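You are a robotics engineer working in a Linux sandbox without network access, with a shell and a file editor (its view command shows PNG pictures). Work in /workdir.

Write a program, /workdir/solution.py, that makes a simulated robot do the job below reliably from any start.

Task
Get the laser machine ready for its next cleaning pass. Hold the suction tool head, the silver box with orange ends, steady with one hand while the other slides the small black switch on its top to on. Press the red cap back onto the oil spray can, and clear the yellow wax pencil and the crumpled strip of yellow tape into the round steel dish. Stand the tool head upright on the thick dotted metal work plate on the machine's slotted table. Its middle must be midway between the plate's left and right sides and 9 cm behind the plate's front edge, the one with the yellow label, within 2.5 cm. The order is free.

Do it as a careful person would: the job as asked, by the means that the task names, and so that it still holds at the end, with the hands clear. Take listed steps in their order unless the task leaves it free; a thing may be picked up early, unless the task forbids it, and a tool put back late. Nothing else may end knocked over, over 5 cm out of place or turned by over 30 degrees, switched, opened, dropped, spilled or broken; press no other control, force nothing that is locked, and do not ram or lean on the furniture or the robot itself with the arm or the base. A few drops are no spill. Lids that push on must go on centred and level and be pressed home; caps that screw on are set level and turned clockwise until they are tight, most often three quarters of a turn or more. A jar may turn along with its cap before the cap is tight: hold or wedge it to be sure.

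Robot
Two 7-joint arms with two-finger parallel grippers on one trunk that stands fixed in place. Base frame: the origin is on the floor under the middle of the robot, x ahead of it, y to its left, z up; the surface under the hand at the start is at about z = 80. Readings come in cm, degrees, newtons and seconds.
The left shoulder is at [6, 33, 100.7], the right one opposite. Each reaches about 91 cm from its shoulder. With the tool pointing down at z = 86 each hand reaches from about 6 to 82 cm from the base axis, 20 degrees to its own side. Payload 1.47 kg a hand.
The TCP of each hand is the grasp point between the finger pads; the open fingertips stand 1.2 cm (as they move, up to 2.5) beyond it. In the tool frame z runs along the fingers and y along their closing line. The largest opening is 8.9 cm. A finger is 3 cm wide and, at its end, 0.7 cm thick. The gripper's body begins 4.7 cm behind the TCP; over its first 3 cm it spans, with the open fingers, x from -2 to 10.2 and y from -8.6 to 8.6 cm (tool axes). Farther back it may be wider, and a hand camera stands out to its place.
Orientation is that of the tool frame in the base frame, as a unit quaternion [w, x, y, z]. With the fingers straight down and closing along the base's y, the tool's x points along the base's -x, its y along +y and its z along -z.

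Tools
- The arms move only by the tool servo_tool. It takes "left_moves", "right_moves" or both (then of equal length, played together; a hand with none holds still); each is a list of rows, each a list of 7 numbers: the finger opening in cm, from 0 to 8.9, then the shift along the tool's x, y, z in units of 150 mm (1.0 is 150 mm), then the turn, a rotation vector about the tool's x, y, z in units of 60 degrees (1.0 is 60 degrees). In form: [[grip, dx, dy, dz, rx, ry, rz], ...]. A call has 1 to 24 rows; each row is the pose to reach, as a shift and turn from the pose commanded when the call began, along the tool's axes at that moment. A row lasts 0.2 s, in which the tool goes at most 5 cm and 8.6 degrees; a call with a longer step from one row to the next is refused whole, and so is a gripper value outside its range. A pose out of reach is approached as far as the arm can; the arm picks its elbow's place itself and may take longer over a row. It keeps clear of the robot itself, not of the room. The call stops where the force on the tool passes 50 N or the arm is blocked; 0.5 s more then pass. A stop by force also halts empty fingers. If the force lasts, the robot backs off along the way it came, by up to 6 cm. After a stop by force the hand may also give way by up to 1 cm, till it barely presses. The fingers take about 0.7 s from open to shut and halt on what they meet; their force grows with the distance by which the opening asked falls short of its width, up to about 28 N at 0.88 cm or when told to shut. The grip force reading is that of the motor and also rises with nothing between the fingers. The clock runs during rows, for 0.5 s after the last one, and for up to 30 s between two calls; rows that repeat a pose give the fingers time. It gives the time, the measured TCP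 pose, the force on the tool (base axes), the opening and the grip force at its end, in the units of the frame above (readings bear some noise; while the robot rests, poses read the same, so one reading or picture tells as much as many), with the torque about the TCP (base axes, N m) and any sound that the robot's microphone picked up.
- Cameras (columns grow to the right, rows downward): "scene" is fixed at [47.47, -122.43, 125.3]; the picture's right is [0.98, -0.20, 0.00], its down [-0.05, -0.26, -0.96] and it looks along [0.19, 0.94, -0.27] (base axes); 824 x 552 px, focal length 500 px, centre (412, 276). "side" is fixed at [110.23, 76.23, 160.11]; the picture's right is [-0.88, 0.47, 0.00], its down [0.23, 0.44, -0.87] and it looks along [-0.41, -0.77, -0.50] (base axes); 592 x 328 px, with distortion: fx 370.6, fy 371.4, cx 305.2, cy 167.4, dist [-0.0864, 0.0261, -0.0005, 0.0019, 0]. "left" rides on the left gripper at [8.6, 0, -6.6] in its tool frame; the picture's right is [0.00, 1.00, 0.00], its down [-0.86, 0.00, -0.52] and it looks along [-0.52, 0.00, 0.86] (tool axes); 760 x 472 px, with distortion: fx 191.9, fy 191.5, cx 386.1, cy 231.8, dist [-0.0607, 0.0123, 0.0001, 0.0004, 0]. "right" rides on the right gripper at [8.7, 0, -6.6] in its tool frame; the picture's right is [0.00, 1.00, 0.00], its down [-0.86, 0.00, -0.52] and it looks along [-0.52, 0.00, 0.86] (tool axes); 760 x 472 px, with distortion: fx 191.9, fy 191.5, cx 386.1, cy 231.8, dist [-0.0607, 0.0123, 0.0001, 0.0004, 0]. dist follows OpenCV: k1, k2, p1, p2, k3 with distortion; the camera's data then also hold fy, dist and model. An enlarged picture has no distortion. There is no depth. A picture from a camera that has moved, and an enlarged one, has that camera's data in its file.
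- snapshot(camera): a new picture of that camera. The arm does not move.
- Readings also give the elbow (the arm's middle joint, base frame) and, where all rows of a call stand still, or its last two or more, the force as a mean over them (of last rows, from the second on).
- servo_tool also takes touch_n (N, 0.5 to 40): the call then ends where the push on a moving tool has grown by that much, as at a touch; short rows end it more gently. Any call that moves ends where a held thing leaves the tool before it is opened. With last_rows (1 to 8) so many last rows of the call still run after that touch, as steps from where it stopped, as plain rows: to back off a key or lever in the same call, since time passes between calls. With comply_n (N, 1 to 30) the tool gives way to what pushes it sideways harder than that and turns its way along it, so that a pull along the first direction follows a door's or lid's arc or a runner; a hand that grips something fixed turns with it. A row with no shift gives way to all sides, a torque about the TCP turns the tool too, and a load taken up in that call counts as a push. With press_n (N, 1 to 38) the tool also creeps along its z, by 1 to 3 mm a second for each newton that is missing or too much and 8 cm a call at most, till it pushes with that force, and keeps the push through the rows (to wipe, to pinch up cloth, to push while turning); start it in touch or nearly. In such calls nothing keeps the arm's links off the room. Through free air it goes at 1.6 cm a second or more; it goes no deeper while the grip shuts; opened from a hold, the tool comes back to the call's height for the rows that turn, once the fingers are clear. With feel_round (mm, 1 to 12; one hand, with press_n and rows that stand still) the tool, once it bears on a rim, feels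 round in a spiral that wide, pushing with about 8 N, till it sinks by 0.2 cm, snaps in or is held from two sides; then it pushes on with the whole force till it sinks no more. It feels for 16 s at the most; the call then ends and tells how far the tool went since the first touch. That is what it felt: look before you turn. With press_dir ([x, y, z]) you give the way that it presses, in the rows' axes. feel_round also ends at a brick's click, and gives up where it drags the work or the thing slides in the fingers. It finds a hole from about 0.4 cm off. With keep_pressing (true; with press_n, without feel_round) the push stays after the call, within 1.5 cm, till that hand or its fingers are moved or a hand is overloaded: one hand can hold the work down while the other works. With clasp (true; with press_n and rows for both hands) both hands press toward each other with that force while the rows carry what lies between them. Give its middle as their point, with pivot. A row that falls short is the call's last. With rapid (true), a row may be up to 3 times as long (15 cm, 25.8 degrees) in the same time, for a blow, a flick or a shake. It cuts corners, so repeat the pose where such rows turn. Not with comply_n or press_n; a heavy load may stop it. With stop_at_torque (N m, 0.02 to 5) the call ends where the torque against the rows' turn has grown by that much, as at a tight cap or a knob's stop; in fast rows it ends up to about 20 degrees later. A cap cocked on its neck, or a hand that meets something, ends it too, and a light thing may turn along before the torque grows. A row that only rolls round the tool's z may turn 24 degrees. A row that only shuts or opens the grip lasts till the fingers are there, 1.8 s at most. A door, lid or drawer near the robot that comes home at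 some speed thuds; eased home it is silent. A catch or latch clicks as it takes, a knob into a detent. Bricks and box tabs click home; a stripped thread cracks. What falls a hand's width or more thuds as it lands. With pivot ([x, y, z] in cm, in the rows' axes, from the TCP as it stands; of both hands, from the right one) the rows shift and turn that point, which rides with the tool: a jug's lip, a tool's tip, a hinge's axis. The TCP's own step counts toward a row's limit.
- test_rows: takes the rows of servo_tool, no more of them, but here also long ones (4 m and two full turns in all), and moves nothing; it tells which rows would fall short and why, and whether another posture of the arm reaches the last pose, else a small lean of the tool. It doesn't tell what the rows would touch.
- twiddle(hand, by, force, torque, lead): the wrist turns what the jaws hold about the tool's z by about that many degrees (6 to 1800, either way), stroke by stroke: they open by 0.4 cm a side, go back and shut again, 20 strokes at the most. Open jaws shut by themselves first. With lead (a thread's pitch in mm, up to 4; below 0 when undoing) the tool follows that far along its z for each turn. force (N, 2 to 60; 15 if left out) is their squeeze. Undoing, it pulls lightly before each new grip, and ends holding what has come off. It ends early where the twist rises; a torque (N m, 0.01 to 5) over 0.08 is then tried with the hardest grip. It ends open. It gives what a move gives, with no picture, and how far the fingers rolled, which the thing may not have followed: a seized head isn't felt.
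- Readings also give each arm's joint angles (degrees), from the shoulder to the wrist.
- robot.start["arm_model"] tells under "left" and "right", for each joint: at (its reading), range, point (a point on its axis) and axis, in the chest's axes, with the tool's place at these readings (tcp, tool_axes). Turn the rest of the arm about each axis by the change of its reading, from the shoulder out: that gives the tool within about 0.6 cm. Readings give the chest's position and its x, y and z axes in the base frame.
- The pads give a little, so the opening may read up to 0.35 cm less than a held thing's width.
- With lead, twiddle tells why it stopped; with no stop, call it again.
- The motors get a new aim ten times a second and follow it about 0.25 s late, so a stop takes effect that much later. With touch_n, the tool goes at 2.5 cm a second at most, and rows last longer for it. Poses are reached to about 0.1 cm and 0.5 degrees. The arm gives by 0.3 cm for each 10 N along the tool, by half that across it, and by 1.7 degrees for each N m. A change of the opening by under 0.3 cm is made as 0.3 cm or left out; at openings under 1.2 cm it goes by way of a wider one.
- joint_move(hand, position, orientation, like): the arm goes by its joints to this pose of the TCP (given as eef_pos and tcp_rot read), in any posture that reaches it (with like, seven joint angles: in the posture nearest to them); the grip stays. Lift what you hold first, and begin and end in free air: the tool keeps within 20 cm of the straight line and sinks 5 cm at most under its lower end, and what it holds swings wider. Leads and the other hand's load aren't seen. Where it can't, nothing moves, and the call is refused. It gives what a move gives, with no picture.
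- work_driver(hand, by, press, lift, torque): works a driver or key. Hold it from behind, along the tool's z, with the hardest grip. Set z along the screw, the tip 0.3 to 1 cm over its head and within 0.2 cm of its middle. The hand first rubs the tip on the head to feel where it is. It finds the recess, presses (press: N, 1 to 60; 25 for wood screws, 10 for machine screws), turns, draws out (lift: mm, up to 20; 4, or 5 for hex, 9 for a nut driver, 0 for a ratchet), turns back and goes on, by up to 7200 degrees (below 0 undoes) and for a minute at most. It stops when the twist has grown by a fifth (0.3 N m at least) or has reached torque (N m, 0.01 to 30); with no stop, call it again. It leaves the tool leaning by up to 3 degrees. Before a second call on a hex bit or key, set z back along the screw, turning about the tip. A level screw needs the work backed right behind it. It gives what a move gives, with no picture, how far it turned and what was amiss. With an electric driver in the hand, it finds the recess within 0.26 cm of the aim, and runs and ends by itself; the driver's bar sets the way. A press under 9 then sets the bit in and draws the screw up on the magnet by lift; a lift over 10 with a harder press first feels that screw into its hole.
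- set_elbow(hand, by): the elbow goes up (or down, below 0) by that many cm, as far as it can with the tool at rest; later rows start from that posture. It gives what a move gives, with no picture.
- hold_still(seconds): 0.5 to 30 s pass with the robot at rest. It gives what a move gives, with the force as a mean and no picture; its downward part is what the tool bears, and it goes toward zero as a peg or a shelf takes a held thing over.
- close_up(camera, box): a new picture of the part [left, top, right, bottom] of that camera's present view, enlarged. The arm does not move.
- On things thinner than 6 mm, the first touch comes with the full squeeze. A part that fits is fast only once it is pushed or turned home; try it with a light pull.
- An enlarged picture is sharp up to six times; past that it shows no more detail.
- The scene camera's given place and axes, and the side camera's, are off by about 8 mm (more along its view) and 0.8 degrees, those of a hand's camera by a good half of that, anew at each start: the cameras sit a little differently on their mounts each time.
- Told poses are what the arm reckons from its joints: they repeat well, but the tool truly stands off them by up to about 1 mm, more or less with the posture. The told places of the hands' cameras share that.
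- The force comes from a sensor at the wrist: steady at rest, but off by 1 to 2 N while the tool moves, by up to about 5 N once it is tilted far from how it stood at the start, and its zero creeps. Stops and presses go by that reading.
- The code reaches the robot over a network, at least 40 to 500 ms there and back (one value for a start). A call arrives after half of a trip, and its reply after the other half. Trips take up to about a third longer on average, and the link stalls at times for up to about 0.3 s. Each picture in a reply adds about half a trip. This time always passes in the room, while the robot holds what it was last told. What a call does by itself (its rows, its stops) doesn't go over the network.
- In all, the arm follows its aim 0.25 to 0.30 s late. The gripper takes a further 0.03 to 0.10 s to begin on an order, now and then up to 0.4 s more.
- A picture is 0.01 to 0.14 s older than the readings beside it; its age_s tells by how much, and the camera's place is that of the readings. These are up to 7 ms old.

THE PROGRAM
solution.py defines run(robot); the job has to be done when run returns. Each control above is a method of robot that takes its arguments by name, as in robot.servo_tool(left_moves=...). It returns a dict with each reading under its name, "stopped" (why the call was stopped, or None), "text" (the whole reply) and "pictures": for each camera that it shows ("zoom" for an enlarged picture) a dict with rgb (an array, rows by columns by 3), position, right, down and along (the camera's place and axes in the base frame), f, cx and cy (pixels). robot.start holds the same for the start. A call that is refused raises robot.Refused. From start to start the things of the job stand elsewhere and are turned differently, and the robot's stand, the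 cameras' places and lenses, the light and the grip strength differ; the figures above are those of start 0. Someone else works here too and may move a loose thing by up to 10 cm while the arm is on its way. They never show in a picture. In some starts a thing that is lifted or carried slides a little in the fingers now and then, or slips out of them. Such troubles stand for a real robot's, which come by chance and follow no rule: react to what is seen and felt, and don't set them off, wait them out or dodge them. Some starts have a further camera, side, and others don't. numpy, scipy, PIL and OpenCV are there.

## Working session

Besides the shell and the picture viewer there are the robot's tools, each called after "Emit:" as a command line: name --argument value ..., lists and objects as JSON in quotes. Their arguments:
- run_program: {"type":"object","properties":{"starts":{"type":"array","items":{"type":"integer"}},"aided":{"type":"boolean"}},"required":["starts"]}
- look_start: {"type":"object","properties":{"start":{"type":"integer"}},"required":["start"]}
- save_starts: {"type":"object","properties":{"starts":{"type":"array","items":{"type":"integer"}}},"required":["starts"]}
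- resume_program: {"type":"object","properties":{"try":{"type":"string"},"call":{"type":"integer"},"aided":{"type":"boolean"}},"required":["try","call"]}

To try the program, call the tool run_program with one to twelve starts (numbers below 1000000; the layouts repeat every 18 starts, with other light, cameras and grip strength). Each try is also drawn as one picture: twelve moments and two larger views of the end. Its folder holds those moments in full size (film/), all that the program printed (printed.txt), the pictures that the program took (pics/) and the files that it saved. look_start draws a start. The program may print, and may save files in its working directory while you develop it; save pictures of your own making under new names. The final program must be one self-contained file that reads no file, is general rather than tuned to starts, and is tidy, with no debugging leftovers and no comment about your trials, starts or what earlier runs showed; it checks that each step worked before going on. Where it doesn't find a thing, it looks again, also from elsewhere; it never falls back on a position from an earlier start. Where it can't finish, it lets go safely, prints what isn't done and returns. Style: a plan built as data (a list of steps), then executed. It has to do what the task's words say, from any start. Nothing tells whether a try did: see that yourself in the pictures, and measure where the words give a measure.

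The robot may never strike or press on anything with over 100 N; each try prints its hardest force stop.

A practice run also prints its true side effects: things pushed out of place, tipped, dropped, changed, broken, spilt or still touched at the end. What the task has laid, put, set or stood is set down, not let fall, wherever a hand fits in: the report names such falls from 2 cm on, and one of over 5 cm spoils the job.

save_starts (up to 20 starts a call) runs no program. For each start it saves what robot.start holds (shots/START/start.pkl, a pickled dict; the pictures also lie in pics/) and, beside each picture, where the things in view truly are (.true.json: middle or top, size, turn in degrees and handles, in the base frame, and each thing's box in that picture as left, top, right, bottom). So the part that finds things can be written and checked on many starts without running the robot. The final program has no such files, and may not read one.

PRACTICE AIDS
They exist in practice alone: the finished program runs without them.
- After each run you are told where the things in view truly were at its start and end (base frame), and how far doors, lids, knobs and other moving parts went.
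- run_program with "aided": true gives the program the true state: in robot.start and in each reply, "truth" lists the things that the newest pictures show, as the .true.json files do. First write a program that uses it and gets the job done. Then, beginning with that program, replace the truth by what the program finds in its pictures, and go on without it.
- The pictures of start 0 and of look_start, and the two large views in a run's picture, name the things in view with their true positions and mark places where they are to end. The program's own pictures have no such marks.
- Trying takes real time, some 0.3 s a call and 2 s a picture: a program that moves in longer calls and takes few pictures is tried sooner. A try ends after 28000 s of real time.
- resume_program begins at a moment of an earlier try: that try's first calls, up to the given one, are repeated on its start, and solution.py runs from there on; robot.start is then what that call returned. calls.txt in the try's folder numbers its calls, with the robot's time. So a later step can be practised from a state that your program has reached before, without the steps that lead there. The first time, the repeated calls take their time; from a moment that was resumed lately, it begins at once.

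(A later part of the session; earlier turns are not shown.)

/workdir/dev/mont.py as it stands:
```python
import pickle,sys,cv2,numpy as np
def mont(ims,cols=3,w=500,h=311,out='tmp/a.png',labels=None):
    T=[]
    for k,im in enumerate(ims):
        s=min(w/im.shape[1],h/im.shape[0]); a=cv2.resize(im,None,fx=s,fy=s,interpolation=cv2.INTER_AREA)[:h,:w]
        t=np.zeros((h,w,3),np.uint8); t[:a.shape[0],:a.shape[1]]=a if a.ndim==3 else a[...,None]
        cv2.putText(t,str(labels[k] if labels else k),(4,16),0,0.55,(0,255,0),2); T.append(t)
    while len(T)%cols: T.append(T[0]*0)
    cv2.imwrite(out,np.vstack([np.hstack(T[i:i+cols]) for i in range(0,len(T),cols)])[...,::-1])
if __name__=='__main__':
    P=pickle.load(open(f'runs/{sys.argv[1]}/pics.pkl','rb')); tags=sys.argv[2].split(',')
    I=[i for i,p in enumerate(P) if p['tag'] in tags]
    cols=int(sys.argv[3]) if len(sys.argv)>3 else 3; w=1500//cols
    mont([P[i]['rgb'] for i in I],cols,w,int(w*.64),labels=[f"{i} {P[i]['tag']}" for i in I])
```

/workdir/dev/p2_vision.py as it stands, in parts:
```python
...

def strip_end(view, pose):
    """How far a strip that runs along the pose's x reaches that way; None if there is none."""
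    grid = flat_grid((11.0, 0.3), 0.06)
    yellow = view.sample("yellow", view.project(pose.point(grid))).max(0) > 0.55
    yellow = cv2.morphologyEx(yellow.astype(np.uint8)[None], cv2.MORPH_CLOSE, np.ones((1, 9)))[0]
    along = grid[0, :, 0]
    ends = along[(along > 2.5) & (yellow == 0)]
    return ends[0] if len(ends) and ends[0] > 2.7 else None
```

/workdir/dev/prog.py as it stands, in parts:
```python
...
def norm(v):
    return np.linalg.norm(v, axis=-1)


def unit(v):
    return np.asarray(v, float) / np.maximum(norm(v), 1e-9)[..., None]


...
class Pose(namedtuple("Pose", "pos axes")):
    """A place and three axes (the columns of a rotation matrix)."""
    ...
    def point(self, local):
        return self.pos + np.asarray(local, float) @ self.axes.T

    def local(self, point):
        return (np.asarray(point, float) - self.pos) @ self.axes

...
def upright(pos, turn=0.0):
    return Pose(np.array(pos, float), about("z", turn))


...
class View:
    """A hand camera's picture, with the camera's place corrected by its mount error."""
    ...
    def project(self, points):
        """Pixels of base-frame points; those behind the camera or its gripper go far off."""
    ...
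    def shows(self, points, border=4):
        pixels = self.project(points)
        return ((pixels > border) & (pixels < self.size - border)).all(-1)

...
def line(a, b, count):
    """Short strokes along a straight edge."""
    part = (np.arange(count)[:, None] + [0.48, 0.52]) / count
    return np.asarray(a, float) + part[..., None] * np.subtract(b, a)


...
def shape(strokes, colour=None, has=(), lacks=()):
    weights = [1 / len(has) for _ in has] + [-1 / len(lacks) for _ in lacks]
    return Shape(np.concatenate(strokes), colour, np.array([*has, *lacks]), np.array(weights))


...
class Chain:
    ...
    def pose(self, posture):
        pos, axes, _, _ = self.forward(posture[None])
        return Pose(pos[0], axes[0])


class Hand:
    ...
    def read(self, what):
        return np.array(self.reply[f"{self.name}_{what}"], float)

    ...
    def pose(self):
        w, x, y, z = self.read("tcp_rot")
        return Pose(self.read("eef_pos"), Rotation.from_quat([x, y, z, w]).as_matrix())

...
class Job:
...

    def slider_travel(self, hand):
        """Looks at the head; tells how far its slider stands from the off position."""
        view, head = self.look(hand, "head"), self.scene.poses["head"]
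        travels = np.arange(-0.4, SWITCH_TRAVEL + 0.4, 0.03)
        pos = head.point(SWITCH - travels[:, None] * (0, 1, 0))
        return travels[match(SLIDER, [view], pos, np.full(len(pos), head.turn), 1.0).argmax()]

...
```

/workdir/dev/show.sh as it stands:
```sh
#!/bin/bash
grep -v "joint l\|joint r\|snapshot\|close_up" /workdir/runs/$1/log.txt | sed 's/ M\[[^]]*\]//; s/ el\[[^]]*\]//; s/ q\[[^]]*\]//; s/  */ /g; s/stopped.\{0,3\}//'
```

Emit:
run_program --starts '[5,6,7,8,9,10,11,12]' --aided true

```text
start 5: the program ran to its end; ended at 299 s after 175 calls; force stops 0; side effects: none; picture: runs/013_start5/film.png
truly, at the start (base frame, cm): suction tool head middle [60.5, -41.4, 89.7], turned -90.0 degrees; tool head switch middle [60.3, -49.2, 92.8], slid to 0.0 (shut 0.0, open 0.9); penetrating oil can middle [38.9, 18.1, 88.1], turned 50.0 degrees; wax pencil middle [17.6, -26.9, 80.4], turned -179.0 degrees; steel parts dish middle [33.3, -8.0, 82.1], turned -97.0 degrees; crumpled tape middle [42.7, -40.0, 80.2], turned 33.0 degrees; metal work plate middle [98.6, -28.2, 92.0], turned -90.0 degrees; lid middle [27.0, 17.2, 82.3], turned -90.0 degrees; sooty test piece middle [51.5, 2.2, 80.4], turned -102.0 degrees; chuck key middle [52.8, -67.5, 80.7], turned -65.0 degrees; rusty test piece middle [55.0, 10.2, 80.4], turned -82.0 degrees
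truly, at the end (base frame, cm): suction tool head middle [84.4, -31.2, 103.5], turned -93.0 degrees; tool head switch middle [83.7, -39.9, 106.6], slid to 0.9 (shut 0.0, open 0.9); penetrating oil can middle [39.0, 18.0, 88.1], turned 50.0 degrees; wax pencil middle [33.1, -8.1, 81.8], turned -170.0 degrees; steel parts dish middle [33.3, -8.0, 82.1], turned -97.0 degrees; crumpled tape middle [33.2, -8.1, 82.3], turned 39.0 degrees; metal work plate middle [98.6, -28.2, 92.0], turned -90.0 degrees; start key middle [47.8, 55.0, 88.1], slid to -0.0 (shut 0.0, open 0.4); stop key middle [47.8, 48.5, 88.1], slid to -0.0 (shut 0.0, open 0.4); head left key middle [52.4, 56.4, 88.1], slid to -0.0 (shut 0.0, open 0.4); head right key middle [52.4, 52.1, 88.1], slid to -0.0 (shut 0.0, open 0.4); table out key middle [52.4, 47.8, 88.1], slid to -0.0 (shut 0.0, open 0.4); park key middle [47.8, 38.5, 88.1], slid to -0.0 (shut 0.0, open 0.4); table in key middle [52.4, 43.5, 88.1], slid to -0.0 (shut 0.0, open 0.4); head down key middle [52.4, 39.2, 88.1], slid to -0.0 (shut 0.0, open 0.4)
truly, parts that move: tool head switch slides from 0 (shut) to 9 (open) mm: 0 at the start, 0 to 9 on the way, 9 at the end; load key slides from 0 (shut) to 4 (open) mm: -0 at the start, -0 to -0 on the way, -0 at the end; chuck turn key slides from 0 (shut) to 4 (open) mm: -0 at the start, -0 to -0 on the way, -0 at the end; head up key slides from 0 (shut) to 4 (open) mm: -0 at the start, -0 to -0 on the way, -0 at the end; power dial turns from 0 (shut) to 120 (open) degrees: 60 at the start, 60 to 60 on the way, 60 at the end; park key slides from 0 (shut) to 4 (open) mm: -0 at the start, -0 to -0 on the way, -0 at the end; emergency stop slides from 0 (shut) to 7 (open) mm: 0 at the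 start, 0 to 0 on the way, 0 at the end; head down key slides from 0 (shut) to 4 (open) mm: -0 at the start, -0 to -0 on the way, -0 at the end
Trying to clear the pencil into the dish: it found no way there; nothing moved
All done.

start 6: the program ran to its end; ended at 442 s after 287 calls; force stops 0; side effects: tool head tipped; picture: runs/013_start6/film.png
truly, at the start (base frame, cm): suction tool head middle [50.7, -10.9, 89.7], turned -90.0 degrees; tool head switch middle [50.4, -18.7, 92.8], slid to 0.0 (shut 0.0, open 0.9); penetrating oil can middle [39.7, 31.1, 88.1], turned -126.0 degrees; wax pencil middle [42.5, -26.3, 80.4], turned -13.0 degrees; steel parts dish middle [34.7, 0.1, 82.1], turned 110.0 degrees; crumpled tape middle [24.0, -22.5, 80.2], turned -145.0 degrees; metal work plate middle [98.6, -23.2, 92.0], turned -90.0 degrees; lid middle [27.0, 23.5, 82.3], turned -90.0 degrees; load key middle [47.8, 37.0, 88.1], slid to -0.0 (shut 0.0, open 0.4); chuck turn key middle [52.4, 35.6, 88.1], slid to -0.0 (shut 0.0, open 0.4); sooty test piece middle [51.5, 8.5, 80.4], turned -102.0 degrees; head up key middle [52.4, 39.9, 88.1], slid to -0.0 (shut 0.0, open 0.4); rusty test piece middle [55.0, 16.5, 80.4], turned -82.0 degrees; park key middle [47.8, 43.5, 88.1], slid to -0.0 (shut 0.0, open 0.4); power dial middle [57.9, 37.5, 88.3], turned to 60.0 degrees (shut 0.0, open 120.0); head down key middle [52.4, 44.2, 88.1], slid to -0.0 (shut 0.0, open 0.4)
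truly, at the end (base frame, cm): suction tool head middle [60.8, -28.6, 85.5], turned -89.0 degrees; tool head switch middle [58.2, -37.4, 84.3], slid to 0.9 (shut 0.0, open 0.9); penetrating oil can middle [39.8, 31.0, 88.1], turned -126.0 degrees; wax pencil middle [34.5, -0.1, 81.8], turned -9.0 degrees; steel parts dish middle [34.7, 0.1, 82.1], turned 110.0 degrees; crumpled tape middle [35.1, -0.6, 82.2], turned -136.0 degrees; metal work plate middle [98.6, -23.2, 92.0], turned -90.0 degrees; start key middle [47.8, 60.0, 88.1], slid to -0.0 (shut 0.0, open 0.4); stop key middle [47.8, 53.5, 88.1], slid to -0.0 (shut 0.0, open 0.4); lid middle [39.8, 31.0, 95.3], turned -90.0 degrees; park key middle [47.8, 43.5, 88.1], slid to -0.0 (shut 0.0, open 0.4); head right key middle [52.4, 57.1, 88.1], slid to -0.0 (shut 0.0, open 0.4); head left key middle [52.4, 61.4, 88.1], slid to -0.0 (shut 0.0, open 0.4); table out key middle [52.4, 52.8, 88.1], slid to -0.0 (shut 0.0, open 0.4); table in key middle [52.4, 48.5, 88.1], slid to -0.0 (shut 0.0, open 0.4); load key middle [47.8, 37.0, 88.1], slid to -0.0 (shut 0.0, open 0.4)
truly, parts that move: tool head switch slides from 0 (shut) to 9 (open) mm: 0 at the start, 0 to 9 on the way, 9 at the end; load key slides from 0 (shut) to 4 (open) mm: -0 at the start, -0 to -0 on the way, -0 at the end; chuck turn key slides from 0 (shut) to 4 (open) mm: -0 at the start, -0 to -0 on the way, -0 at the end; head up key slides from 0 (shut) to 4 (open) mm: -0 at the start, -0 to -0 on the way, -0 at the end; park key slides from 0 (shut) to 4 (open) mm: -0 at the start, -0 to -0 on the way, -0 at the end; power dial turns from 0 (shut) to 120 (open) degrees: 60 at the start, 60 to 60 on the way, 60 at the end; head down key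 slides from 0 (shut) to 4 (open) mm: -0 at the start, -0 to -0 on the way, -0 at the end; emergency stop slides from 0 (shut) to 7 (open) mm: 0 at the start, 0 to 0 on the way, 0 at the end
Trying to stand the tool head on the work plate: the right hand did not arrive: stopped in row 19 (right hand): the held thing left the tool; the commanded pose is now the measured one
Trying to stand the tool head on the work plate: the head is not where it was
Trying to stand the tool head on the work plate: the head is not where it was
Trying to stand the tool head on the work plate: the head is not where it was
Trying to stand the tool head on the work plate: the head is not where it was
Not done: stand the tool head on the work plate

start 7: the program ran to its end; ended at 281 s after 171 calls; force stops 0; side effects: none; picture: runs/013_start7/film.png
truly, at the start (base frame, cm): suction tool head middle [53.9, -21.0, 89.7], turned -90.0 degrees; tool head switch middle [53.7, -28.8, 92.8], slid to 0.0 (shut 0.0, open 0.9); penetrating oil can middle [20.0, 31.6, 88.1], turned -121.0 degrees; wax pencil middle [18.3, -12.4, 80.4], turned -178.0 degrees; steel parts dish middle [35.3, 4.0, 82.1], turned 136.0 degrees; crumpled tape middle [25.0, -32.7, 80.2], turned -74.0 degrees; metal work plate middle [98.6, -13.2, 92.0], turned -90.0 degrees; lid middle [27.0, 22.3, 82.3], turned -90.0 degrees; sooty test piece middle [51.5, 7.3, 80.4], turned -102.0 degrees
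truly, at the end (base frame, cm): suction tool head middle [85.7, -16.2, 103.5], turned -88.0 degrees; tool head switch middle [85.8, -24.9, 106.6], slid to 0.9 (shut 0.0, open 0.9); penetrating oil can middle [20.0, 31.4, 88.1], turned -121.0 degrees; wax pencil middle [35.4, 4.0, 81.8], turned -170.0 degrees; steel parts dish middle [35.3, 4.0, 82.1], turned 136.0 degrees; crumpled tape middle [35.4, 4.1, 82.3], turned -39.0 degrees; metal work plate middle [98.6, -13.2, 92.0], turned -90.0 degrees; lid middle [20.0, 31.4, 95.3], turned 150.0 degrees; park key middle [47.8, 53.5, 88.1], slid to -0.0 (shut 0.0, open 0.4); stop key middle [47.8, 63.5, 88.1], slid to -0.0 (shut 0.0, open 0.4); load key middle [47.8, 47.0, 88.1], slid to -0.0 (shut 0.0, open 0.4); start key middle [47.8, 70.0, 88.1], slid to -0.0 (shut 0.0, open 0.4); table in key middle [52.4, 58.5, 88.1], slid to -0.0 (shut 0.0, open 0.4); head down key middle [52.4, 54.2, 88.1], slid to -0.0 (shut 0.0, open 0.4); table out key middle [52.4, 62.8, 88.1], slid to -0.0 (shut 0.0, open 0.4); head up key middle [52.4, 49.9, 88.1], slid to -0.0 (shut 0.0, open 0.4)
truly, parts that move: tool head switch slides from 0 (shut) to 9 (open) mm: 0 at the start, 0 to 9 on the way, 9 at the end; chuck turn key slides from 0 (shut) to 4 (open) mm: -0 at the start, -0 to -0 on the way, -0 at the end; load key slides from 0 (shut) to 4 (open) mm: -0 at the start, -0 to -0 on the way, -0 at the end; power dial turns from 0 (shut) to 120 (open) degrees: 60 at the start, 60 to 60 on the way, 60 at the end; head up key slides from 0 (shut) to 4 (open) mm: -0 at the start, -0 to -0 on the way, -0 at the end; emergency stop slides from 0 (shut) to 7 (open) mm: 0 at the start, 0 to 0 on the way, 0 at the end; park key slides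 from 0 (shut) to 4 (open) mm: -0 at the start, -0 to -0 on the way, -0 at the end; head down key slides from 0 (shut) to 4 (open) mm: -0 at the start, -0 to -0 on the way, -0 at the end
All done.

start 8: the program ran to its end; ended at 538 s after 324 calls; force stops 0; side effects: none; picture: runs/013_start8/film.png
truly, at the start (base frame, cm): suction tool head middle [55.3, -2.9, 89.7], turned -90.0 degrees; tool head switch middle [55.0, -10.7, 92.8], slid to 0.0 (shut 0.0, open 0.9); penetrating oil can middle [28.8, 47.7, 88.1], turned -37.0 degrees; wax pencil middle [24.2, -1.6, 80.4], turned 179.0 degrees; steel parts dish middle [29.2, 18.6, 82.1], turned 4.0 degrees; crumpled tape middle [37.3, -40.5, 80.2], turned -64.0 degrees; metal work plate middle [98.7, -3.2, 92.0], turned -90.0 degrees
truly, at the end (base frame, cm): suction tool head middle [84.5, -6.1, 103.5], turned -90.0 degrees; tool head switch middle [84.2, -14.8, 106.6], slid to 0.9 (shut 0.0, open 0.9); penetrating oil can middle [28.8, 47.7, 88.1], turned -37.0 degrees; wax pencil middle [29.2, 18.6, 82.7], turned 170.0 degrees; steel parts dish middle [29.2, 18.6, 82.1], turned 4.0 degrees; crumpled tape middle [29.1, 18.5, 82.1], turned -61.0 degrees; metal work plate middle [98.7, -3.2, 92.0], turned -90.0 degrees; lid middle [28.8, 47.7, 95.3], turned -87.0 degrees; load key middle [47.8, 57.0, 88.1], slid to -0.0 (shut 0.0, open 0.4); head up key middle [52.4, 59.9, 88.1], slid to -0.0 (shut 0.0, open 0.4); chuck turn key middle [52.4, 55.6, 88.1], slid to -0.0 (shut 0.0, open 0.4)
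truly, parts that move: tool head switch slides from 0 (shut) to 9 (open) mm: 0 at the start, 0 to 9 on the way, 9 at the end; chuck turn key slides from 0 (shut) to 4 (open) mm: -0 at the start, -0 to -0 on the way, -0 at the end; emergency stop slides from 0 (shut) to 7 (open) mm: 0 at the start, 0 to 0 on the way, 0 at the end; load key slides from 0 (shut) to 4 (open) mm: -0 at the start, -0 to -0 on the way, -0 at the end; head up key slides from 0 (shut) to 4 (open) mm: -0 at the start, -0 to -0 on the way, -0 at the end; park key slides from 0 (shut) to 4 (open) mm: -0 at the start, -0 to -0 on the way, -0 at the end; power dial turns from 0 (shut) to 120 (open) degrees: 60 at the start, 60 to 60 on the way, 60 at the end; head down key slides from 0 (shut) to 4 (open) mm: -0 at the start, -0 to -0 on the way, -0 at the end
Trying to clear the pencil into the dish: the pencil does not get down into the dish
Trying to clear the pencil into the dish: the pencil does not get down into the dish
Trying to clear the pencil into the dish: the pencil does not get down into the dish
Trying to clear the pencil into the dish: the pencil does not get down into the dish
Trying to clear the pencil into the dish: the pencil does not get down into the dish
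All done.

start 9: the program ran to its end; ended at 521 s after 309 calls; force stops 0; side effects: none; picture: runs/013_start9/film.png
truly, at the start (base frame, cm): suction tool head middle [44.1, -0.3, 89.7], turned -90.0 degrees; tool head switch middle [43.8, -8.1, 92.8], slid to 0.0 (shut 0.0, open 0.9); penetrating oil can middle [32.0, 43.2, 88.1], turned -134.0 degrees; wax pencil middle [23.3, -15.6, 80.4], turned -65.0 degrees; steel parts dish middle [25.9, 8.2, 82.1], turned -129.0 degrees; crumpled tape middle [33.4, -40.1, 80.2], turned 123.0 degrees; metal work plate middle [98.6, -3.2, 92.0], turned -90.0 degrees
truly, at the end (base frame, cm): suction tool head middle [84.6, -6.2, 103.5], turned -92.0 degrees; tool head switch middle [84.1, -14.9, 106.6], slid to 0.9 (shut 0.0, open 0.9); penetrating oil can middle [32.0, 43.1, 88.1], turned -134.0 degrees; wax pencil middle [26.1, 8.2, 81.8], turned -51.0 degrees; steel parts dish middle [25.9, 8.2, 82.1], turned -129.0 degrees; crumpled tape middle [34.1, -39.8, 80.2], turned 120.0 degrees; metal work plate middle [98.6, -3.2, 92.0], turned -90.0 degrees; lid middle [32.0, 43.1, 95.3], turned -89.0 degrees; load key middle [47.8, 57.0, 88.1], slid to -0.0 (shut 0.0, open 0.4); park key middle [47.8, 63.5, 88.1], slid to -0.0 (shut 0.0, open 0.4); stop key middle [47.8, 73.5, 88.1], slid to -0.0 (shut 0.0, open 0.4); head up key middle [52.4, 59.9, 88.1], slid to -0.0 (shut 0.0, open 0.4); chuck turn key middle [52.4, 55.6, 88.1], slid to -0.0 (shut 0.0, open 0.4); head down key middle [52.4, 64.2, 88.1], slid to -0.0 (shut 0.0, open 0.4); table in key middle [52.4, 68.5, 88.1], slid to -0.0 (shut 0.0, open 0.4); start key middle [47.8, 80.0, 88.1], slid to -0.0 (shut 0.0, open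 0.4)
truly, parts that move: tool head switch slides from 0 (shut) to 9 (open) mm: 0 at the start, 0 to 9 on the way, 9 at the end; chuck turn key slides from 0 (shut) to 4 (open) mm: -0 at the start, -0 to -0 on the way, -0 at the end; emergency stop slides from 0 (shut) to 7 (open) mm: 0 at the start, 0 to 0 on the way, 0 at the end; load key slides from 0 (shut) to 4 (open) mm: -0 at the start, -0 to -0 on the way, -0 at the end; head up key slides from 0 (shut) to 4 (open) mm: -0 at the start, -0 to -0 on the way, -0 at the end; park key slides from 0 (shut) to 4 (open) mm: -0 at the start, -0 to -0 on the way, -0 at the end; power dial turns from 0 (shut) to 120 (open) degrees: 60 at the start, 60 to 60 on the way, 60 at the end; head down key slides from 0 (shut) to 4 (open) mm: -0 at the start, -0 to -0 on the way, -0 at the end
Trying to clear the tape into the dish: the tape does not get down into the dish
Trying to clear the tape into the dish: the tape does not get down into the dish
Trying to clear the tape into the dish: the tape does not get down into the dish
Trying to clear the tape into the dish: the tape does not get down into the dish
Trying to clear the tape into the dish: the tape does not get down into the dish
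Trying to clear the tape into the dish: the tape does not get down into the dish
Trying to stand the tool head on the work plate: the right hand did not arrive: stopped in row 6 (right hand): the held thing left the tool; the commanded pose is now the measured one
Not done: clear the tape into the dish

start 10: the program ran to its end; ended at 413 s after 278 calls; force stops 0; side effects: none; picture: runs/013_start10/film.png
truly, at the start (base frame, cm): suction tool head middle [43.8, -15.1, 89.7], turned -90.0 degrees; tool head switch middle [43.5, -22.9, 92.8], slid to 0.0 (shut 0.0, open 0.9); penetrating oil can middle [31.8, 40.9, 88.1], turned 152.0 degrees; wax pencil middle [32.8, -4.7, 80.4], turned 87.0 degrees; steel parts dish middle [29.4, 10.7, 82.1], turned -77.0 degrees; crumpled tape middle [27.7, -22.3, 80.2], turned 51.0 degrees; metal work plate middle [98.7, -13.2, 92.0], turned -90.0 degrees; lid middle [27.0, 28.9, 82.3], turned -90.0 degrees; sooty test piece middle [51.5, 13.9, 80.4], turned -102.0 degrees; load key middle [47.8, 47.0, 88.1], slid to -0.0 (shut 0.0, open 0.4); rusty test piece middle [55.0, 21.9, 80.4], turned -82.0 degrees; chuck turn key middle [52.4, 45.6, 88.1], slid to -0.0 (shut 0.0, open 0.4)
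truly, at the end (base frame, cm): suction tool head middle [85.9, -16.0, 103.5], turned -85.0 degrees; tool head switch middle [86.4, -24.7, 106.6], slid to 0.9 (shut 0.0, open 0.9); penetrating oil can middle [31.8, 40.9, 88.1], turned 152.0 degrees; wax pencil middle [29.4, 10.8, 81.8], turned 89.0 degrees; steel parts dish middle [29.4, 10.7, 82.1], turned -77.0 degrees; crumpled tape middle [27.2, -21.8, 80.2], turned 44.0 degrees; metal work plate middle [98.7, -13.2, 92.0], turned -90.0 degrees; lid middle [31.8, 40.9, 95.3], turned -90.0 degrees; park key middle [47.8, 53.5, 88.1], slid to -0.0 (shut 0.0, open 0.4); stop key middle [47.8, 63.5, 88.1], slid to -0.0 (shut 0.0, open 0.4); load key middle [47.8, 47.0, 88.1], slid to -0.0 (shut 0.0, open 0.4); start key middle [47.8, 70.0, 88.1], slid to -0.0 (shut 0.0, open 0.4); table in key middle [52.4, 58.5, 88.1], slid to -0.0 (shut 0.0, open 0.4); head down key middle [52.4, 54.2, 88.1], slid to -0.0 (shut 0.0, open 0.4); table out key middle [52.4, 62.8, 88.1], slid to -0.0 (shut 0.0, open 0.4); head up key middle [52.4, 49.9, 88.1], slid to -0.0 (shut 0.0, open 0.4)
truly, parts that move: tool head switch slides from 0 (shut) to 9 (open) mm: 0 at the start, 0 to 9 on the way, 9 at the end; load key slides from 0 (shut) to 4 (open) mm: -0 at the start, -0 to -0 on the way, -0 at the end; chuck turn key slides from 0 (shut) to 4 (open) mm: -0 at the start, -0 to -0 on the way, -0 at the end; power dial turns from 0 (shut) to 120 (open) degrees: 60 at the start, 60 to 60 on the way, 60 at the end; head up key slides from 0 (shut) to 4 (open) mm: -0 at the start, -0 to -0 on the way, -0 at the end; emergency stop slides from 0 (shut) to 7 (open) mm: 0 at the start, 0 to 0 on the way, 0 at the end; park key slides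 from 0 (shut) to 4 (open) mm: -0 at the start, -0 to -0 on the way, -0 at the end; head down key slides from 0 (shut) to 4 (open) mm: -0 at the start, -0 to -0 on the way, -0 at the end
Trying to clear the tape into the dish: the tape does not get down into the dish
Trying to clear the tape into the dish: the tape does not get down into the dish
Trying to clear the tape into the dish: the tape does not get down into the dish
Trying to clear the tape into the dish: the tape does not get down into the dish
Trying to clear the tape into the dish: the tape does not get down into the dish
Trying to clear the tape into the dish: the fingers did not close on the tape
Not done: clear the tape into the dish

start 11: the program ran to its end; ended at 497 s after 280 calls; force stops 1, the hardest at 50 N; side effects: none; picture: runs/013_start11/film.png
truly, at the start (base frame, cm): suction tool head middle [54.0, -15.2, 89.7], turned -90.0 degrees; tool head switch middle [53.8, -23.0, 92.8], slid to 0.0 (shut 0.0, open 0.9); penetrating oil can middle [34.2, 10.6, 88.1], turned 15.0 degrees; wax pencil middle [28.8, -41.2, 80.4], turned -152.0 degrees; steel parts dish middle [28.5, -4.5, 82.1], turned -67.0 degrees; crumpled tape middle [22.7, -50.8, 80.2], turned 14.0 degrees; metal work plate middle [98.6, -33.2, 92.0], turned -90.0 degrees; lid middle [22.8, 19.0, 82.3], turned -90.0 degrees; sooty test piece middle [47.3, 4.0, 80.4], turned -102.0 degrees; load key middle [47.8, 27.0, 88.1], slid to -0.0 (shut 0.0, open 0.4); rusty test piece middle [50.8, 12.0, 80.4], turned -82.0 degrees; chuck turn key middle [52.4, 25.6, 88.1], slid to -0.0 (shut 0.0, open 0.4); head up key middle [52.4, 29.9, 88.1], slid to -0.0 (shut 0.0, open 0.4); park key middle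 [47.8, 33.5, 88.1], slid to -0.0 (shut 0.0, open 0.4); power dial middle [57.9, 27.5, 88.3], turned to 60.0 degrees (shut 0.0, open 120.0)
truly, at the end (base frame, cm): suction tool head middle [84.7, -36.3, 103.5], turned -93.0 degrees; tool head switch middle [84.0, -45.0, 106.6], slid to 0.9 (shut 0.0, open 0.9); penetrating oil can middle [34.3, 10.8, 88.1], turned 15.0 degrees; wax pencil middle [28.4, -4.6, 81.8], turned -150.0 degrees; steel parts dish middle [28.4, -4.6, 82.1], turned -67.0 degrees; crumpled tape middle [22.9, -50.8, 80.2], turned 10.0 degrees; metal work plate middle [98.6, -33.2, 92.0], turned -90.0 degrees; start key middle [47.8, 50.0, 88.1], slid to -0.0 (shut 0.0, open 0.4); stop key middle [47.8, 43.5, 88.1], slid to -0.0 (shut 0.0, open 0.4); head right key middle [52.4, 47.1, 88.1], slid to -0.0 (shut 0.0, open 0.4); park key middle [47.8, 33.5, 88.1], slid to -0.0 (shut 0.0, open 0.4)
truly, parts that move: tool head switch slides from 0 (shut) to 9 (open) mm: 0 at the start, 0 to 9 on the way, 9 at the end; load key slides from 0 (shut) to 4 (open) mm: -0 at the start, -0 to -0 on the way, -0 at the end; chuck turn key slides from 0 (shut) to 4 (open) mm: -0 at the start, -0 to -0 on the way, -0 at the end; head up key slides from 0 (shut) to 4 (open) mm: -0 at the start, -0 to -0 on the way, -0 at the end; park key slides from 0 (shut) to 4 (open) mm: -0 at the start, -0 to -0 on the way, -0 at the end; power dial turns from 0 (shut) to 120 (open) degrees: 60 at the start, 60 to 60 on the way, 60 at the end; head down key slides from 0 (shut) to 4 (open) mm: -0 at the start, -0 to -0 on the way, -0 at the end; emergency stop slides from 0 (shut) to 7 (open) mm: 0 at the start, 0 to 0 on the way, 0 at the end
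Trying to clear the tape into the dish: the tape does not get down into the dish
Trying to clear the tape into the dish: the tape does not get down into the dish
Trying to clear the tape into the dish: the tape does not get down into the dish
Trying to clear the tape into the dish: the fingers did not close on the tape
Trying to clear the tape into the dish: the tape does not get down into the dish
Trying to clear the tape into the dish: the tape does not get down into the dish
Not done: clear the tape into the dish

start 12: the program ran to its end; ended at 336 s after 194 calls; force stops 0; side effects: none; picture: runs/013_start12/film.png
truly, at the start (base frame, cm): suction tool head middle [44.0, -34.9, 89.7], turned -90.0 degrees; tool head switch middle [43.8, -42.7, 92.8], slid to 0.0 (shut 0.0, open 0.9); penetrating oil can middle [44.2, 14.5, 88.1], turned -13.0 degrees; wax pencil middle [42.2, -14.5, 80.4], turned 54.0 degrees; steel parts dish middle [47.1, 0.2, 82.1], turned 81.0 degrees; crumpled tape middle [31.1, -42.0, 80.2], turned -30.0 degrees; metal work plate middle [108.6, -33.2, 92.0], turned -90.0 degrees
truly, at the end (base frame, cm): suction tool head middle [94.6, -36.0, 103.5], turned -90.0 degrees; tool head switch middle [94.4, -44.7, 106.6], slid to 0.9 (shut 0.0, open 0.9); penetrating oil can middle [44.4, 14.5, 88.1], turned -13.0 degrees; wax pencil middle [47.2, 0.0, 81.8], turned 50.0 degrees; steel parts dish middle [47.1, 0.2, 82.1], turned 81.0 degrees; crumpled tape middle [47.1, 0.1, 82.3], turned -160.0 degrees; metal work plate middle [108.6, -33.2, 92.0], turned -90.0 degrees
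truly, parts that move: tool head switch slides from 0 (shut) to 9 (open) mm: 0 at the start, 0 to 9 on the way, 9 at the end; load key slides from 0 (shut) to 4 (open) mm: -0 at the start, -0 to -0 on the way, -0 at the end; chuck turn key slides from 0 (shut) to 4 (open) mm: -0 at the start, -0 to -0 on the way, -0 at the end; park key slides from 0 (shut) to 4 (open) mm: -0 at the start, -0 to -0 on the way, -0 at the end; head up key slides from 0 (shut) to 4 (open) mm: -0 at the start, -0 to -0 on the way, -0 at the end; head down key slides from 0 (shut) to 4 (open) mm: -0 at the start, -0 to -0 on the way, -0 at the end; power dial turns from 0 (shut) to 120 (open) degrees: 60 at the start, 60 to 60 on the way, 60 at the end; table in key slides from 0 (shut) to 4 (open) mm: -0 at the start, -0 to -0 on the way, -0 at the end
All done.
```

```bash
cd /workdir; for i in 5 6 7 8 9 10 11 12; do echo "== $i"; grep "strip_end\|held_cap\|slider" runs/013_start$i/log.txt | sed 's/ *> //; s/\(\.[0-9][0-9]\)[0-9]*/\1/g; s/locate_held_cap \([0-9.]*\).*shift/cap \1/; s/strip_end/e/; s/slider_travel/s/' | tr '\n' ';'; echo; done; dev/show.sh 013_start6 | grep -B8 -A3 "left the tool" | cut -c1-150 | head -16;  dev/show.sh 013_start9 | grep -B4 -A1 "left the tool" | cut -c1-150 | head -8; dev/show.sh 013_start11 | grep -B4 -A2 "50 N\|too\|limit" | cut -c1-200 | head; grep -B3 REFUSED runs/013_start5/log.txt | cut -c1-250
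```

```text
== 5
s -0.01;s 0.92;cap 1.37 [-0.28 -0.   -0.24];e 6.28;e 6.16;
== 6
s 0.08;s 0.98;cap 1.20 [-0.08  0.   -0.16];e 6.04;e 6.28;
== 7
s 0.11;s 1.01;cap 1.53 [-0.08 -0.   -0.08];e 6.40;e 5.98;
== 8
s 0.08;s 0.95;cap 1.47 [-0.24  0.   -0.2 ];e 7.24;e 7.36;e 7.36;e 6.70;e 7.24;e 6.46;e 6.46;
== 9
s 0.02;s 0.92;cap 1.53 [-0.16  0.   -0.28];e 6.16;e 7.36;e 7.30;e 7.24;e 7.30;e 7.36;e 7.48;
== 10
s 0.05;s 0.95;cap 1.45 [-0.04 -0.   -0.08];e 6.46;e 7.24;e 7.30;e 7.24;e 7.42;e 7.30;
== 11
s -0.01;s 0.92;cap 1.37 [-0.08 -0.   -0.12];e 6.28;e 6.04;e 5.98;e 5.86;e 5.98;e 6.22;
== 12
s 0.05;s 0.95;cap 1.34 [-0.08  0.   -0.08];e 6.22;e 6.34;
#156 t239 servo r p[ 45.47 -6.64 102.16] F[ 0. -0.2 -0.7] w8.88 gf0.1 
 > locate head n1 1.37 [ 50.7 -11.22 80. ] 1.5
 > polish head zoom 1.30 [ 50.66 -11.22 80. ] 0.7
#159 t244 servo r {'touch_n': 4} p[50.84 -5.58 96.72] F[ 0.2 -0.2 0. ] w8.88 gf0.0 
 > locate head n1 1.06 [ 50.69 -11.16 80. ] 1.1
 > polish head zoom 1.00 [ 50.64 -11.16 80. ] 0.7
#162 t246 servo r p[50.8 -5.53 96.75] F[ 1.1 2.1 -0.5] w4.0 gf27.3 
#163 t248 servo r p[ 50.87 -5.59 113.2 ] F[ 0.7 -0.1 -11.6] w4.0 gf27.8 
#164 t253 servo r p[ 84.67 -20.64 114.28] F[ 0.4 -0.8 -0.3] w0.0 gf17.8  row 19 (right hand): the held thing left the tool; the commanded pose is now 
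PRINT Trying to stand the tool head on the work plate: the right hand did not arrive:  row 19 (right hand): the held thing left the tool; the commande
#165 t255 servo r p[ 84.66 -20.6 114.16] F[ 1. -1.1 -0.3] w3.0 gf0.4 
#166 t257 servo r p[ 57.3 -20.53 114.14] F[-0.1 -0.6 -0.8] w3.0 gf0.1 
#168 test right every row is in reach
#277 t468 servo r {'touch_n': 4} p[44.29 5.37 96.74] F[-0.1 -1.4 -1. ] w8.88 gf0.1 
 > locate head n1 0.70 [44.29 -0.2 80. ] 2.0
 > polish head zoom 0.61 [44.27 -0.22 80. ] 1.8
#280 t471 servo r p[44.3 5.36 96.73] F[ 0.2 -1. -1.1] w4.03 gf27.6 
#281 t472 servo r p[ 44.33 5.35 106.06] F[ 0. -1.7 -1.5] w0.0 gf19.4  row 6 (right hand): the held thing left the tool; the commanded pose is now the 
PRINT Trying to stand the tool head on the work plate: the right hand did not arrive:  row 6 (right hand): the held thing left the tool; the commanded
#282 t474 servo r p[ 44.32 5.35 106.07] F[ 0.1 -1.5 -1.2] w3.0 gf0.0 
 > locate head n1 1.17 [ 54.27 -15.29 80. ] 1.0
 > polish head zoom 1.10 [ 54.24 -15.29 80. ] 1.4
 > slider_travel -0.01
#48 t91 servo r p[ 54.09 -20.83 96.86] F[-0.3 0.4 0.2] w0.0 gf20.1 
#49 t94 servo r {'touch_n': 2} p[ 54.12 -20.81 94.84] F[-0.3 0.2 0.8] w0.0 gf19.9  row 13 (right hand): the force on the tool changed by as much as was asked; the commanded pose now 
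#50 t95 servo r p[ 54.2 -20.83 95.04] F[-0.1 0.1 -0.1] w0.0 gf19.9 
#51 t99 servo r {'touch_n': 7} p[ 54.17 -22.6 95.1 ] F[-0.1 4.9 -0.1] w0.0 gf19.9 ['heard: click'] 
--
#80 t147 servo r p[ 34.33 10.59 101.98] F[-0.3 0.3 0. ] w6.05 gf13.5 
 TRUTH lid [34.3, 10.7, 101.0] yaw -91.0 tilt 1
#93 t168 servo l  p[ 38.82  17.96 116.93] F[ 0.1 -0.3  0.2] M[0.03 0.01 0.01] w0.0 gf20.6 el[  2.  35. 130.] q[ 22 -19   2 103   1  97 -16]  
#94 t170 joint l  p[ 17.38 -24.69 110.98] F[-0.5  0.   0.4] M[ 0.01 -0.06  0.03] w0.0 gf21.5 el[  8.  27. 130.] q[ 64   3  13  99   5  54 -13]  
#95 test left left hand would fall short: row 2, 3, 4, 5 (row 2: the arm would meet the other arm; short by 16.3 cm and 0.0 degrees; another posture of the arm reaches the last pose)
#96 joint_move REFUSED it found no way there; nothing moved
```

```bash
cd /workdir && for i in 9 10; do dev/show.sh 013_start$i | grep -B5 -m1 "does not get down" | cut -c1-140; done; dev/show.sh 013_start8 | grep -B5 -m1 "does not get down" | cut -c1-140; for i in 5 7 10 11 12; do echo == $i; dev/show.sh 013_start$i | grep -A8 "gf2[0-9].[0-9] *$" | grep "w[34]\.[0-9]* gf[23]\|w8.8.*\[ *[89][0-9]\.\|TRUTH head" | tail -6 | cut -c1-100; done
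```

```text
 TRUTH tape [25.8, 8.3, 85.5] yaw 120.0 tilt 0
 > locate dish n1 0.49 [25.9 8.2 80. ] 0.0
 > strip_end 7.360000000000152
#143 t234 servo r p[25.29 9.14 87.92] F[ 0.4 -0.2 -0.5] w1.41 gf27.9 
#144 t236 servo r {'touch_n': 2} p[25.27 9.23 86.77] F[-0.2 -0.6 0.5] w1.41 gf27.7  row 7 (right hand): the force on the tool changed by as 
PRINT Trying to clear the tape into the dish: the tape does not get down into the dish
 TRUTH tape [29.4, 10.8, 85.5] yaw 60.0 tilt 0
 > locate dish n1 0.49 [29.43 10.67 80. ] 0.0
 > strip_end 7.240000000000151
#136 t200 servo l p[30.01 11.58 88.01] F[ 0.1 0.4 -0.4] w1.39 gf28.0 
#137 t202 servo l {'touch_n': 2} p[30.08 11.53 86.77] F[ 0.2 -0.1 0.6] w1.39 gf27.5  row 7 (left hand): the force on the tool changed by as 
PRINT Trying to clear the tape into the dish: the tape does not get down into the dish
 TRUTH tape [29.1, 18.7, 85.4] yaw -60.0 tilt 0
 > locate dish n1 0.37 [29. 18.63 80. ] 0.0
 > strip_end 7.240000000000151
#114 t193 servo r p[28.48 19.54 87.98] F[-0.1 0.1 -0.3] w1.4 gf28.4 
#115 t195 servo r {'touch_n': 2} p[28.49 19.56 86.78] F[ 0. -0.3 0.8] w1.4 gf28.0  row 7 (right hand): the force on the tool changed by as m
PRINT Trying to clear the pencil into the dish: the pencil does not get down into the dish
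== 5
#41 t83 servo l p[ 60.66 -35.83 96.43] F[-1.2 0.4 -0.2] w4.05 gf28.0 
#165 t274 servo r p[ 60.75 -35.72 96.64] F[ 0.6 -0.6 0.9] w4.01 gf27.4 
#166 t276 servo r p[ 60.83 -35.72 113.07] F[ 0.2 0.6 -12. ] w4.01 gf27.3 
#167 t281 servo r p[ 84.94 -25.66 113.31] F[ 0.3 1. -12. ] w4.01 gf28.6 
#168 t286 servo r {'touch_n': 6} p[ 84.86 -25.61 110.5 ] F[-1.1 0. -6.9] w4.01 gf28.3  row 19 (right
 TRUTH head [94.2, -39.8, 142.0] yaw None tilt None
== 7
#40 t80 servo l p[ 54.11 -15.34 96.68] F[-1.4 0.5 -0.3] w4.0 gf27.7 
#161 t258 servo r p[ 54. -15.49 96.73] F[ 0. 3.6 -0.4] w4.08 gf27.6 
#162 t260 servo r p[ 53.94 -15.52 112.94] F[ -0.1 0.4 -11.8] w4.08 gf27.9 
#163 t265 servo r p[ 84.86 -10.57 113.21] F[ -0.3 0.4 -12. ] w4.08 gf27.4 
#164 t269 servo r {'touch_n': 6} p[ 84.73 -10.67 110.78] F[-0.1 0.2 -8.4] w4.04 gf27.6  row 17 (righ
 TRUTH head [94.2, -24.8, 142.0] yaw None tilt None
== 10
#41 t72 servo l p[43.84 -9.43 96.71] F[-0.3 1.2 0.1] w4.03 gf27.7 
#268 t389 servo r p[43.8 -9.53 96.77] F[-0.2 -0.2 1.2] w4.08 gf27.7 
#269 t392 servo r p[ 43.77 -9.55 113.07] F[ 0.6 -0.4 -11.1] w4.03 gf28.0 
#270 t398 servo r p[ 84.71 -10.52 113.49] F[ 0.6 -0.4 -11.2] w4.03 gf26.9 
#271 t401 servo r {'touch_n': 6} p[ 84.72 -10.64 111.39] F[ 0.7 -0.8 -8.6] w4.03 gf26.8  row 15 (rig
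 TRUTH head [94.2, -24.8, 142.0] yaw None tilt None
== 11
#41 t81 servo l p[54.06 -9.53 96.69] F[-0.2 -0.4 0.1] w4.08 gf24.6 
#270 t471 servo r p[54.26 -9.75 96.74] F[ 0. 0.7 -1.7] w4.03 gf25.0 
#271 t474 servo r p[ 54.2 -9.66 113.18] F[ -0.5 -2. -12.5] w4.03 gf25.2 
#272 t480 servo r p[ 85.09 -30.79 113.38] F[ -0.5 -2. -13.2] w4.03 gf25.1 
#273 t484 servo r {'touch_n': 6} p[ 84.95 -30.69 110.62] F[ 0. -2. -9.] w4.03 gf24.9  row 19 (right 
 TRUTH head [94.2, -44.8, 142.0] yaw None tilt None
== 12
 TRUTH head [53.6, -35.6, 89.7] yaw -92.0 tilt 0
#184 t308 servo r p[ 54.13 -30.03 96.72] F[-0.3 -0.7 1.4] w4.03 gf28.0 
#185 t312 servo r p[ 54.16 -30. 113.19] F[ 0.6 -0.9 -11.9] w4.03 gf28.0 
#186 t317 servo r p[ 94.8 -30.41 113.24] F[ 0.7 -0.9 -11.7] w4.03 gf27.6 
#187 t322 servo r {'touch_n': 6} p[ 94.77 -30.4 110.57] F[ 1.2 -1.8 -7.1] w4.03 gf27.6  row 19 (righ
 TRUTH head [104.2, -44.8, 142.0] yaw None tilt None
```

```bash
cd /workdir && grep -v "snapshot\|close_up" runs/013_start11/log.txt | sed 's/ el\[[^]]*\]//; s/  */ /g' | grep -B14 -m1 "does not get down" | cut -c1-190;  grep -v "snapshot\|close_up" runs/013_start11/log.txt | sed 's/ el\[[^]]*\]//; s/  */ /g' | grep -i -B3 -A2 "stopped" | grep -v "as much as\|changed by" | grep -i -B3 -A2 stopped | cut -c1-250
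```

```text
 > find_strips [ 23.65 -50.66 80.4 ] 13.2 L11.1 W1.53
#131 t231 servo r {'touch_n': 2} p[ 23.47 -50.76 82.44] F[-0.2 0.5 0.7] M[-0.03 -0.02 0. ] w3.53 gf0.3 q[-30 -32 -19 171 -15 41 -48] stopped in row 14 (right hand): the force on the tool cha
#132 t232 servo r p[ 23.48 -50.73 82.57] F[-0.3 0.1 0.3] M[-0.01 -0.04 0. ] w3.53 gf0.0 q[-30 -32 -19 171 -16 41 -48] 
#133 t233 servo r p[ 23.49 -50.73 82.58] F[-0.3 0.5 0.5] M[-0.07 -0.04 0. ] w1.39 gf24.9 q[-30 -32 -19 171 -15 41 -48] 
#134 t234 servo r p[ 23.43 -50.73 84.63] F[-0.4 0.3 0.1] M[-0.06 -0.05 0. ] w1.39 gf24.9 q[-30 -37 -18 170 -15 47 -48] 
#135 test right every row is in reach
 > begin right of 8 lean 0 [ 23. -51. 85.] [ 23. -51. 88.] [28. -5. 88.] [28. -5. 84.] hd 20
#136 t236 servo r p[ 23.47 -50.78 87.97] F[-0.3 0.5 -0.2] M[-0.07 -0.04 -0.01] w1.39 gf24.7 q[-30 -42 -17 166 -14 55 -48] 
#137 t241 servo r p[28.12 -4.57 88.16] F[-0.3 0.7 0. ] M[-0.1 -0.04 0. ] w1.39 gf25.3 q[ 6 -20 46 146 18 49 18] 
 TRUTH tape [27.4, -4.9, 85.8] yaw 20.0 tilt 0
 > locate dish n1 0.53 [28.6 -4.6 80. ] 0.0
 > strip_end 6.040000000000141
#140 t243 servo r p[28.59 -4.65 87.92] F[-0.4 0.5 0.1] M[-0.08 -0.06 0.01] w1.39 gf24.6 q[ 5 -19 46 146 18 49 18] 
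#141 t245 servo r {'touch_n': 2} p[28.61 -4.7 86.77] F[0.3 1.1 0.4] M[-0.04 -0.09 -0.02] w1.39 gf24.5 q[ 5 -17 47 147 17 46 18] stopped in row 7 (right hand): the force on the tool changed b
PRINT Trying to clear the tape into the dish: the tape does not get down into the dish
#201 t355 servo r p[ 23.07 -51.31 85.38] F[-0.2 0.9 0.5] M[-0.14 -0.02 0.01] w3.53 gf0.1 q[-33 -37 -16 168 -13 49 -48] 
 > find_strips [ 23.77 -51.2 80.4 ] 11.1 L11.2 W1.53
#204 t360 servo r p[ 23.62 -51.34 82.56] F[-0.6 0.5 0.1] M[-0.09 -0.08 0. ] w3.53 gf0.0 q[-32 -31 -17 170 -13 40 -48] 
#205 t362 servo r p[ 23.66 -51.4 82.81] F[-0.5 0.9 2. ] M[-0.02 -0.05 0. ] w0.0 gf19.2 q[-32 -31 -17 170 -13 41 -48] stopped in row 1 (right hand): the force on the tool passed its limit at 50 N (the readings are from after the
PRINT Trying to clear the tape into the dish: the fingers did not close on the tape
#206 t363 servo r p[ 23.65 -51.33 82.85] F[-0.7 0.7 3. ] M[-0.03 -0.03 0.03] w3.0 gf0.6 q[-32 -31 -17 170 -13 41 -48] 
```

View /workdir/runs/013_start6/film/11_442s.png

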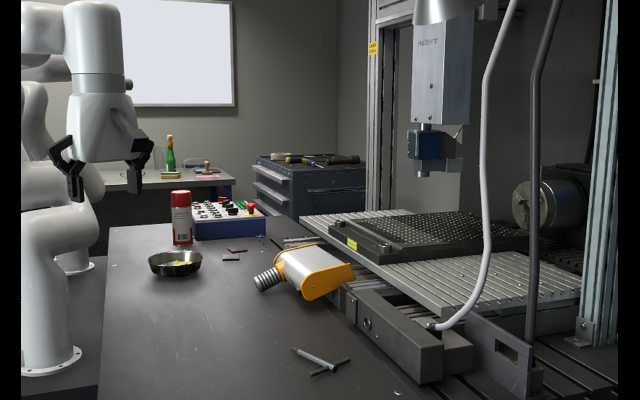

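```bash
cd /workdir && cat > dev/rv.py <<'E'
"""Views of a run with its mounts."""
import sys,pickle,re; sys.path.insert(0,'/workdir/dev')
from prog import *
np.set_printoptions(precision=2,suppress=True,linewidth=200)
def load(run):
    P=pickle.load(open(f'/workdir/runs/{run}/pics.pkl','rb')); L=open(f'/workdir/runs/{run}/log.txt').read()
    ms=re.findall(r'calibrate \[([^]]*)\] \[([^]]*)\]',L)
    M={h:np.r_[np.array(a.split(),float),np.radians(np.array(b.split(),float))] for h,(a,b) in zip(('left','right'),ms)}
    for p in P: p['view']=View(p,M[p['cam']])
    return P
def rect(v,plane,reach,ppc=20,grid=2):
    g=np.stack(np.meshgrid(np.arange(-reach[0],reach[0],1/ppc),np.arange(reach[1],-reach[1],-1/ppc),[0.]),-1)[:,:,0]
    im=cv2.remap(v.rgb,v.project(plane.point(g)),None,cv2.INTER_CUBIC)
    o=im.copy(); 
    for k in range(-20,21,grid):
        x=int((k+reach[0])*ppc); y=int((reach[1]-k)*ppc); c=(0,255,0) if k==0 else (0,200,255)
        cv2.line(o,(x,0),(x,o.shape[0]),c,1); cv2.line(o,(0,y),(o.shape[1],y),c,1)
    return cv2.addWeighted(im,.7,o,.3,0)
E
cat > tmp/t2.py <<'E'
import sys; sys.path.insert(0,'dev')
from rv import *
from mont import mont
C=[]
for run,c in (('013_start7',(53.9,-21)),('013_start9',(44.1,-.3)),('013_start12',(44,-34.9)),('013_start6',(50.7,-10.9))):
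    H=upright((*c,80))
    for i,p in enumerate(load(run)[:24]):
        v=p['view']; loc=H.local(v.pose.pos)
        for nm,o,n in (('+y',(0,11.25,6),(0,1,0)),('-y',(0,-11.25,6),(0,-1,0)),('-x',(-3,0,8),(-1,0,0)),('+x',(3,0,8),(1,0,0))):
            d=loc-o
            if v.shows(H.point(np.array(o)+[[0,0,-6],[0,0,6]])).all(): C.append((unit(d)@n/norm(d)*v.focal[0],nm,run,i,v,H))
ims=[];lab=[]
for nm in ('+y','-y','-x','+x'):
    for s,_,run,i,v,H in sorted([c for c in C if c[1]==nm],key=lambda c:-c[0])[:2]:
        if 'y' in nm: pl=H@Pose(np.array([0,11.25 if nm=='+y' else -11.25,10]),np.array([[1,0,0],[0,0,1],[0,-1,0.]]).T); r=(6,11)
        else: pl=H@Pose(np.array([-2 if nm=='-x' else 2,0,10]),np.array([[0,1,0],[0,0,1],[1,0,0.]]).T); r=(13,11)
        ims.append(rect(v,pl,r,20)); lab.append(f'{nm} {s:.1f}')
a=np.hstack(ims[:4]+[ims[4]]); cv2.imwrite('tmp/a.png',a[...,::-1]); print(lab)
E
python tmp/t2.py
```

```text
['+y 2.6', '+y 2.5', '-y 2.4', '-y 2.0', '-x 4.7', '-x 4.0', '+x 6.1', '+x 6.0']
```

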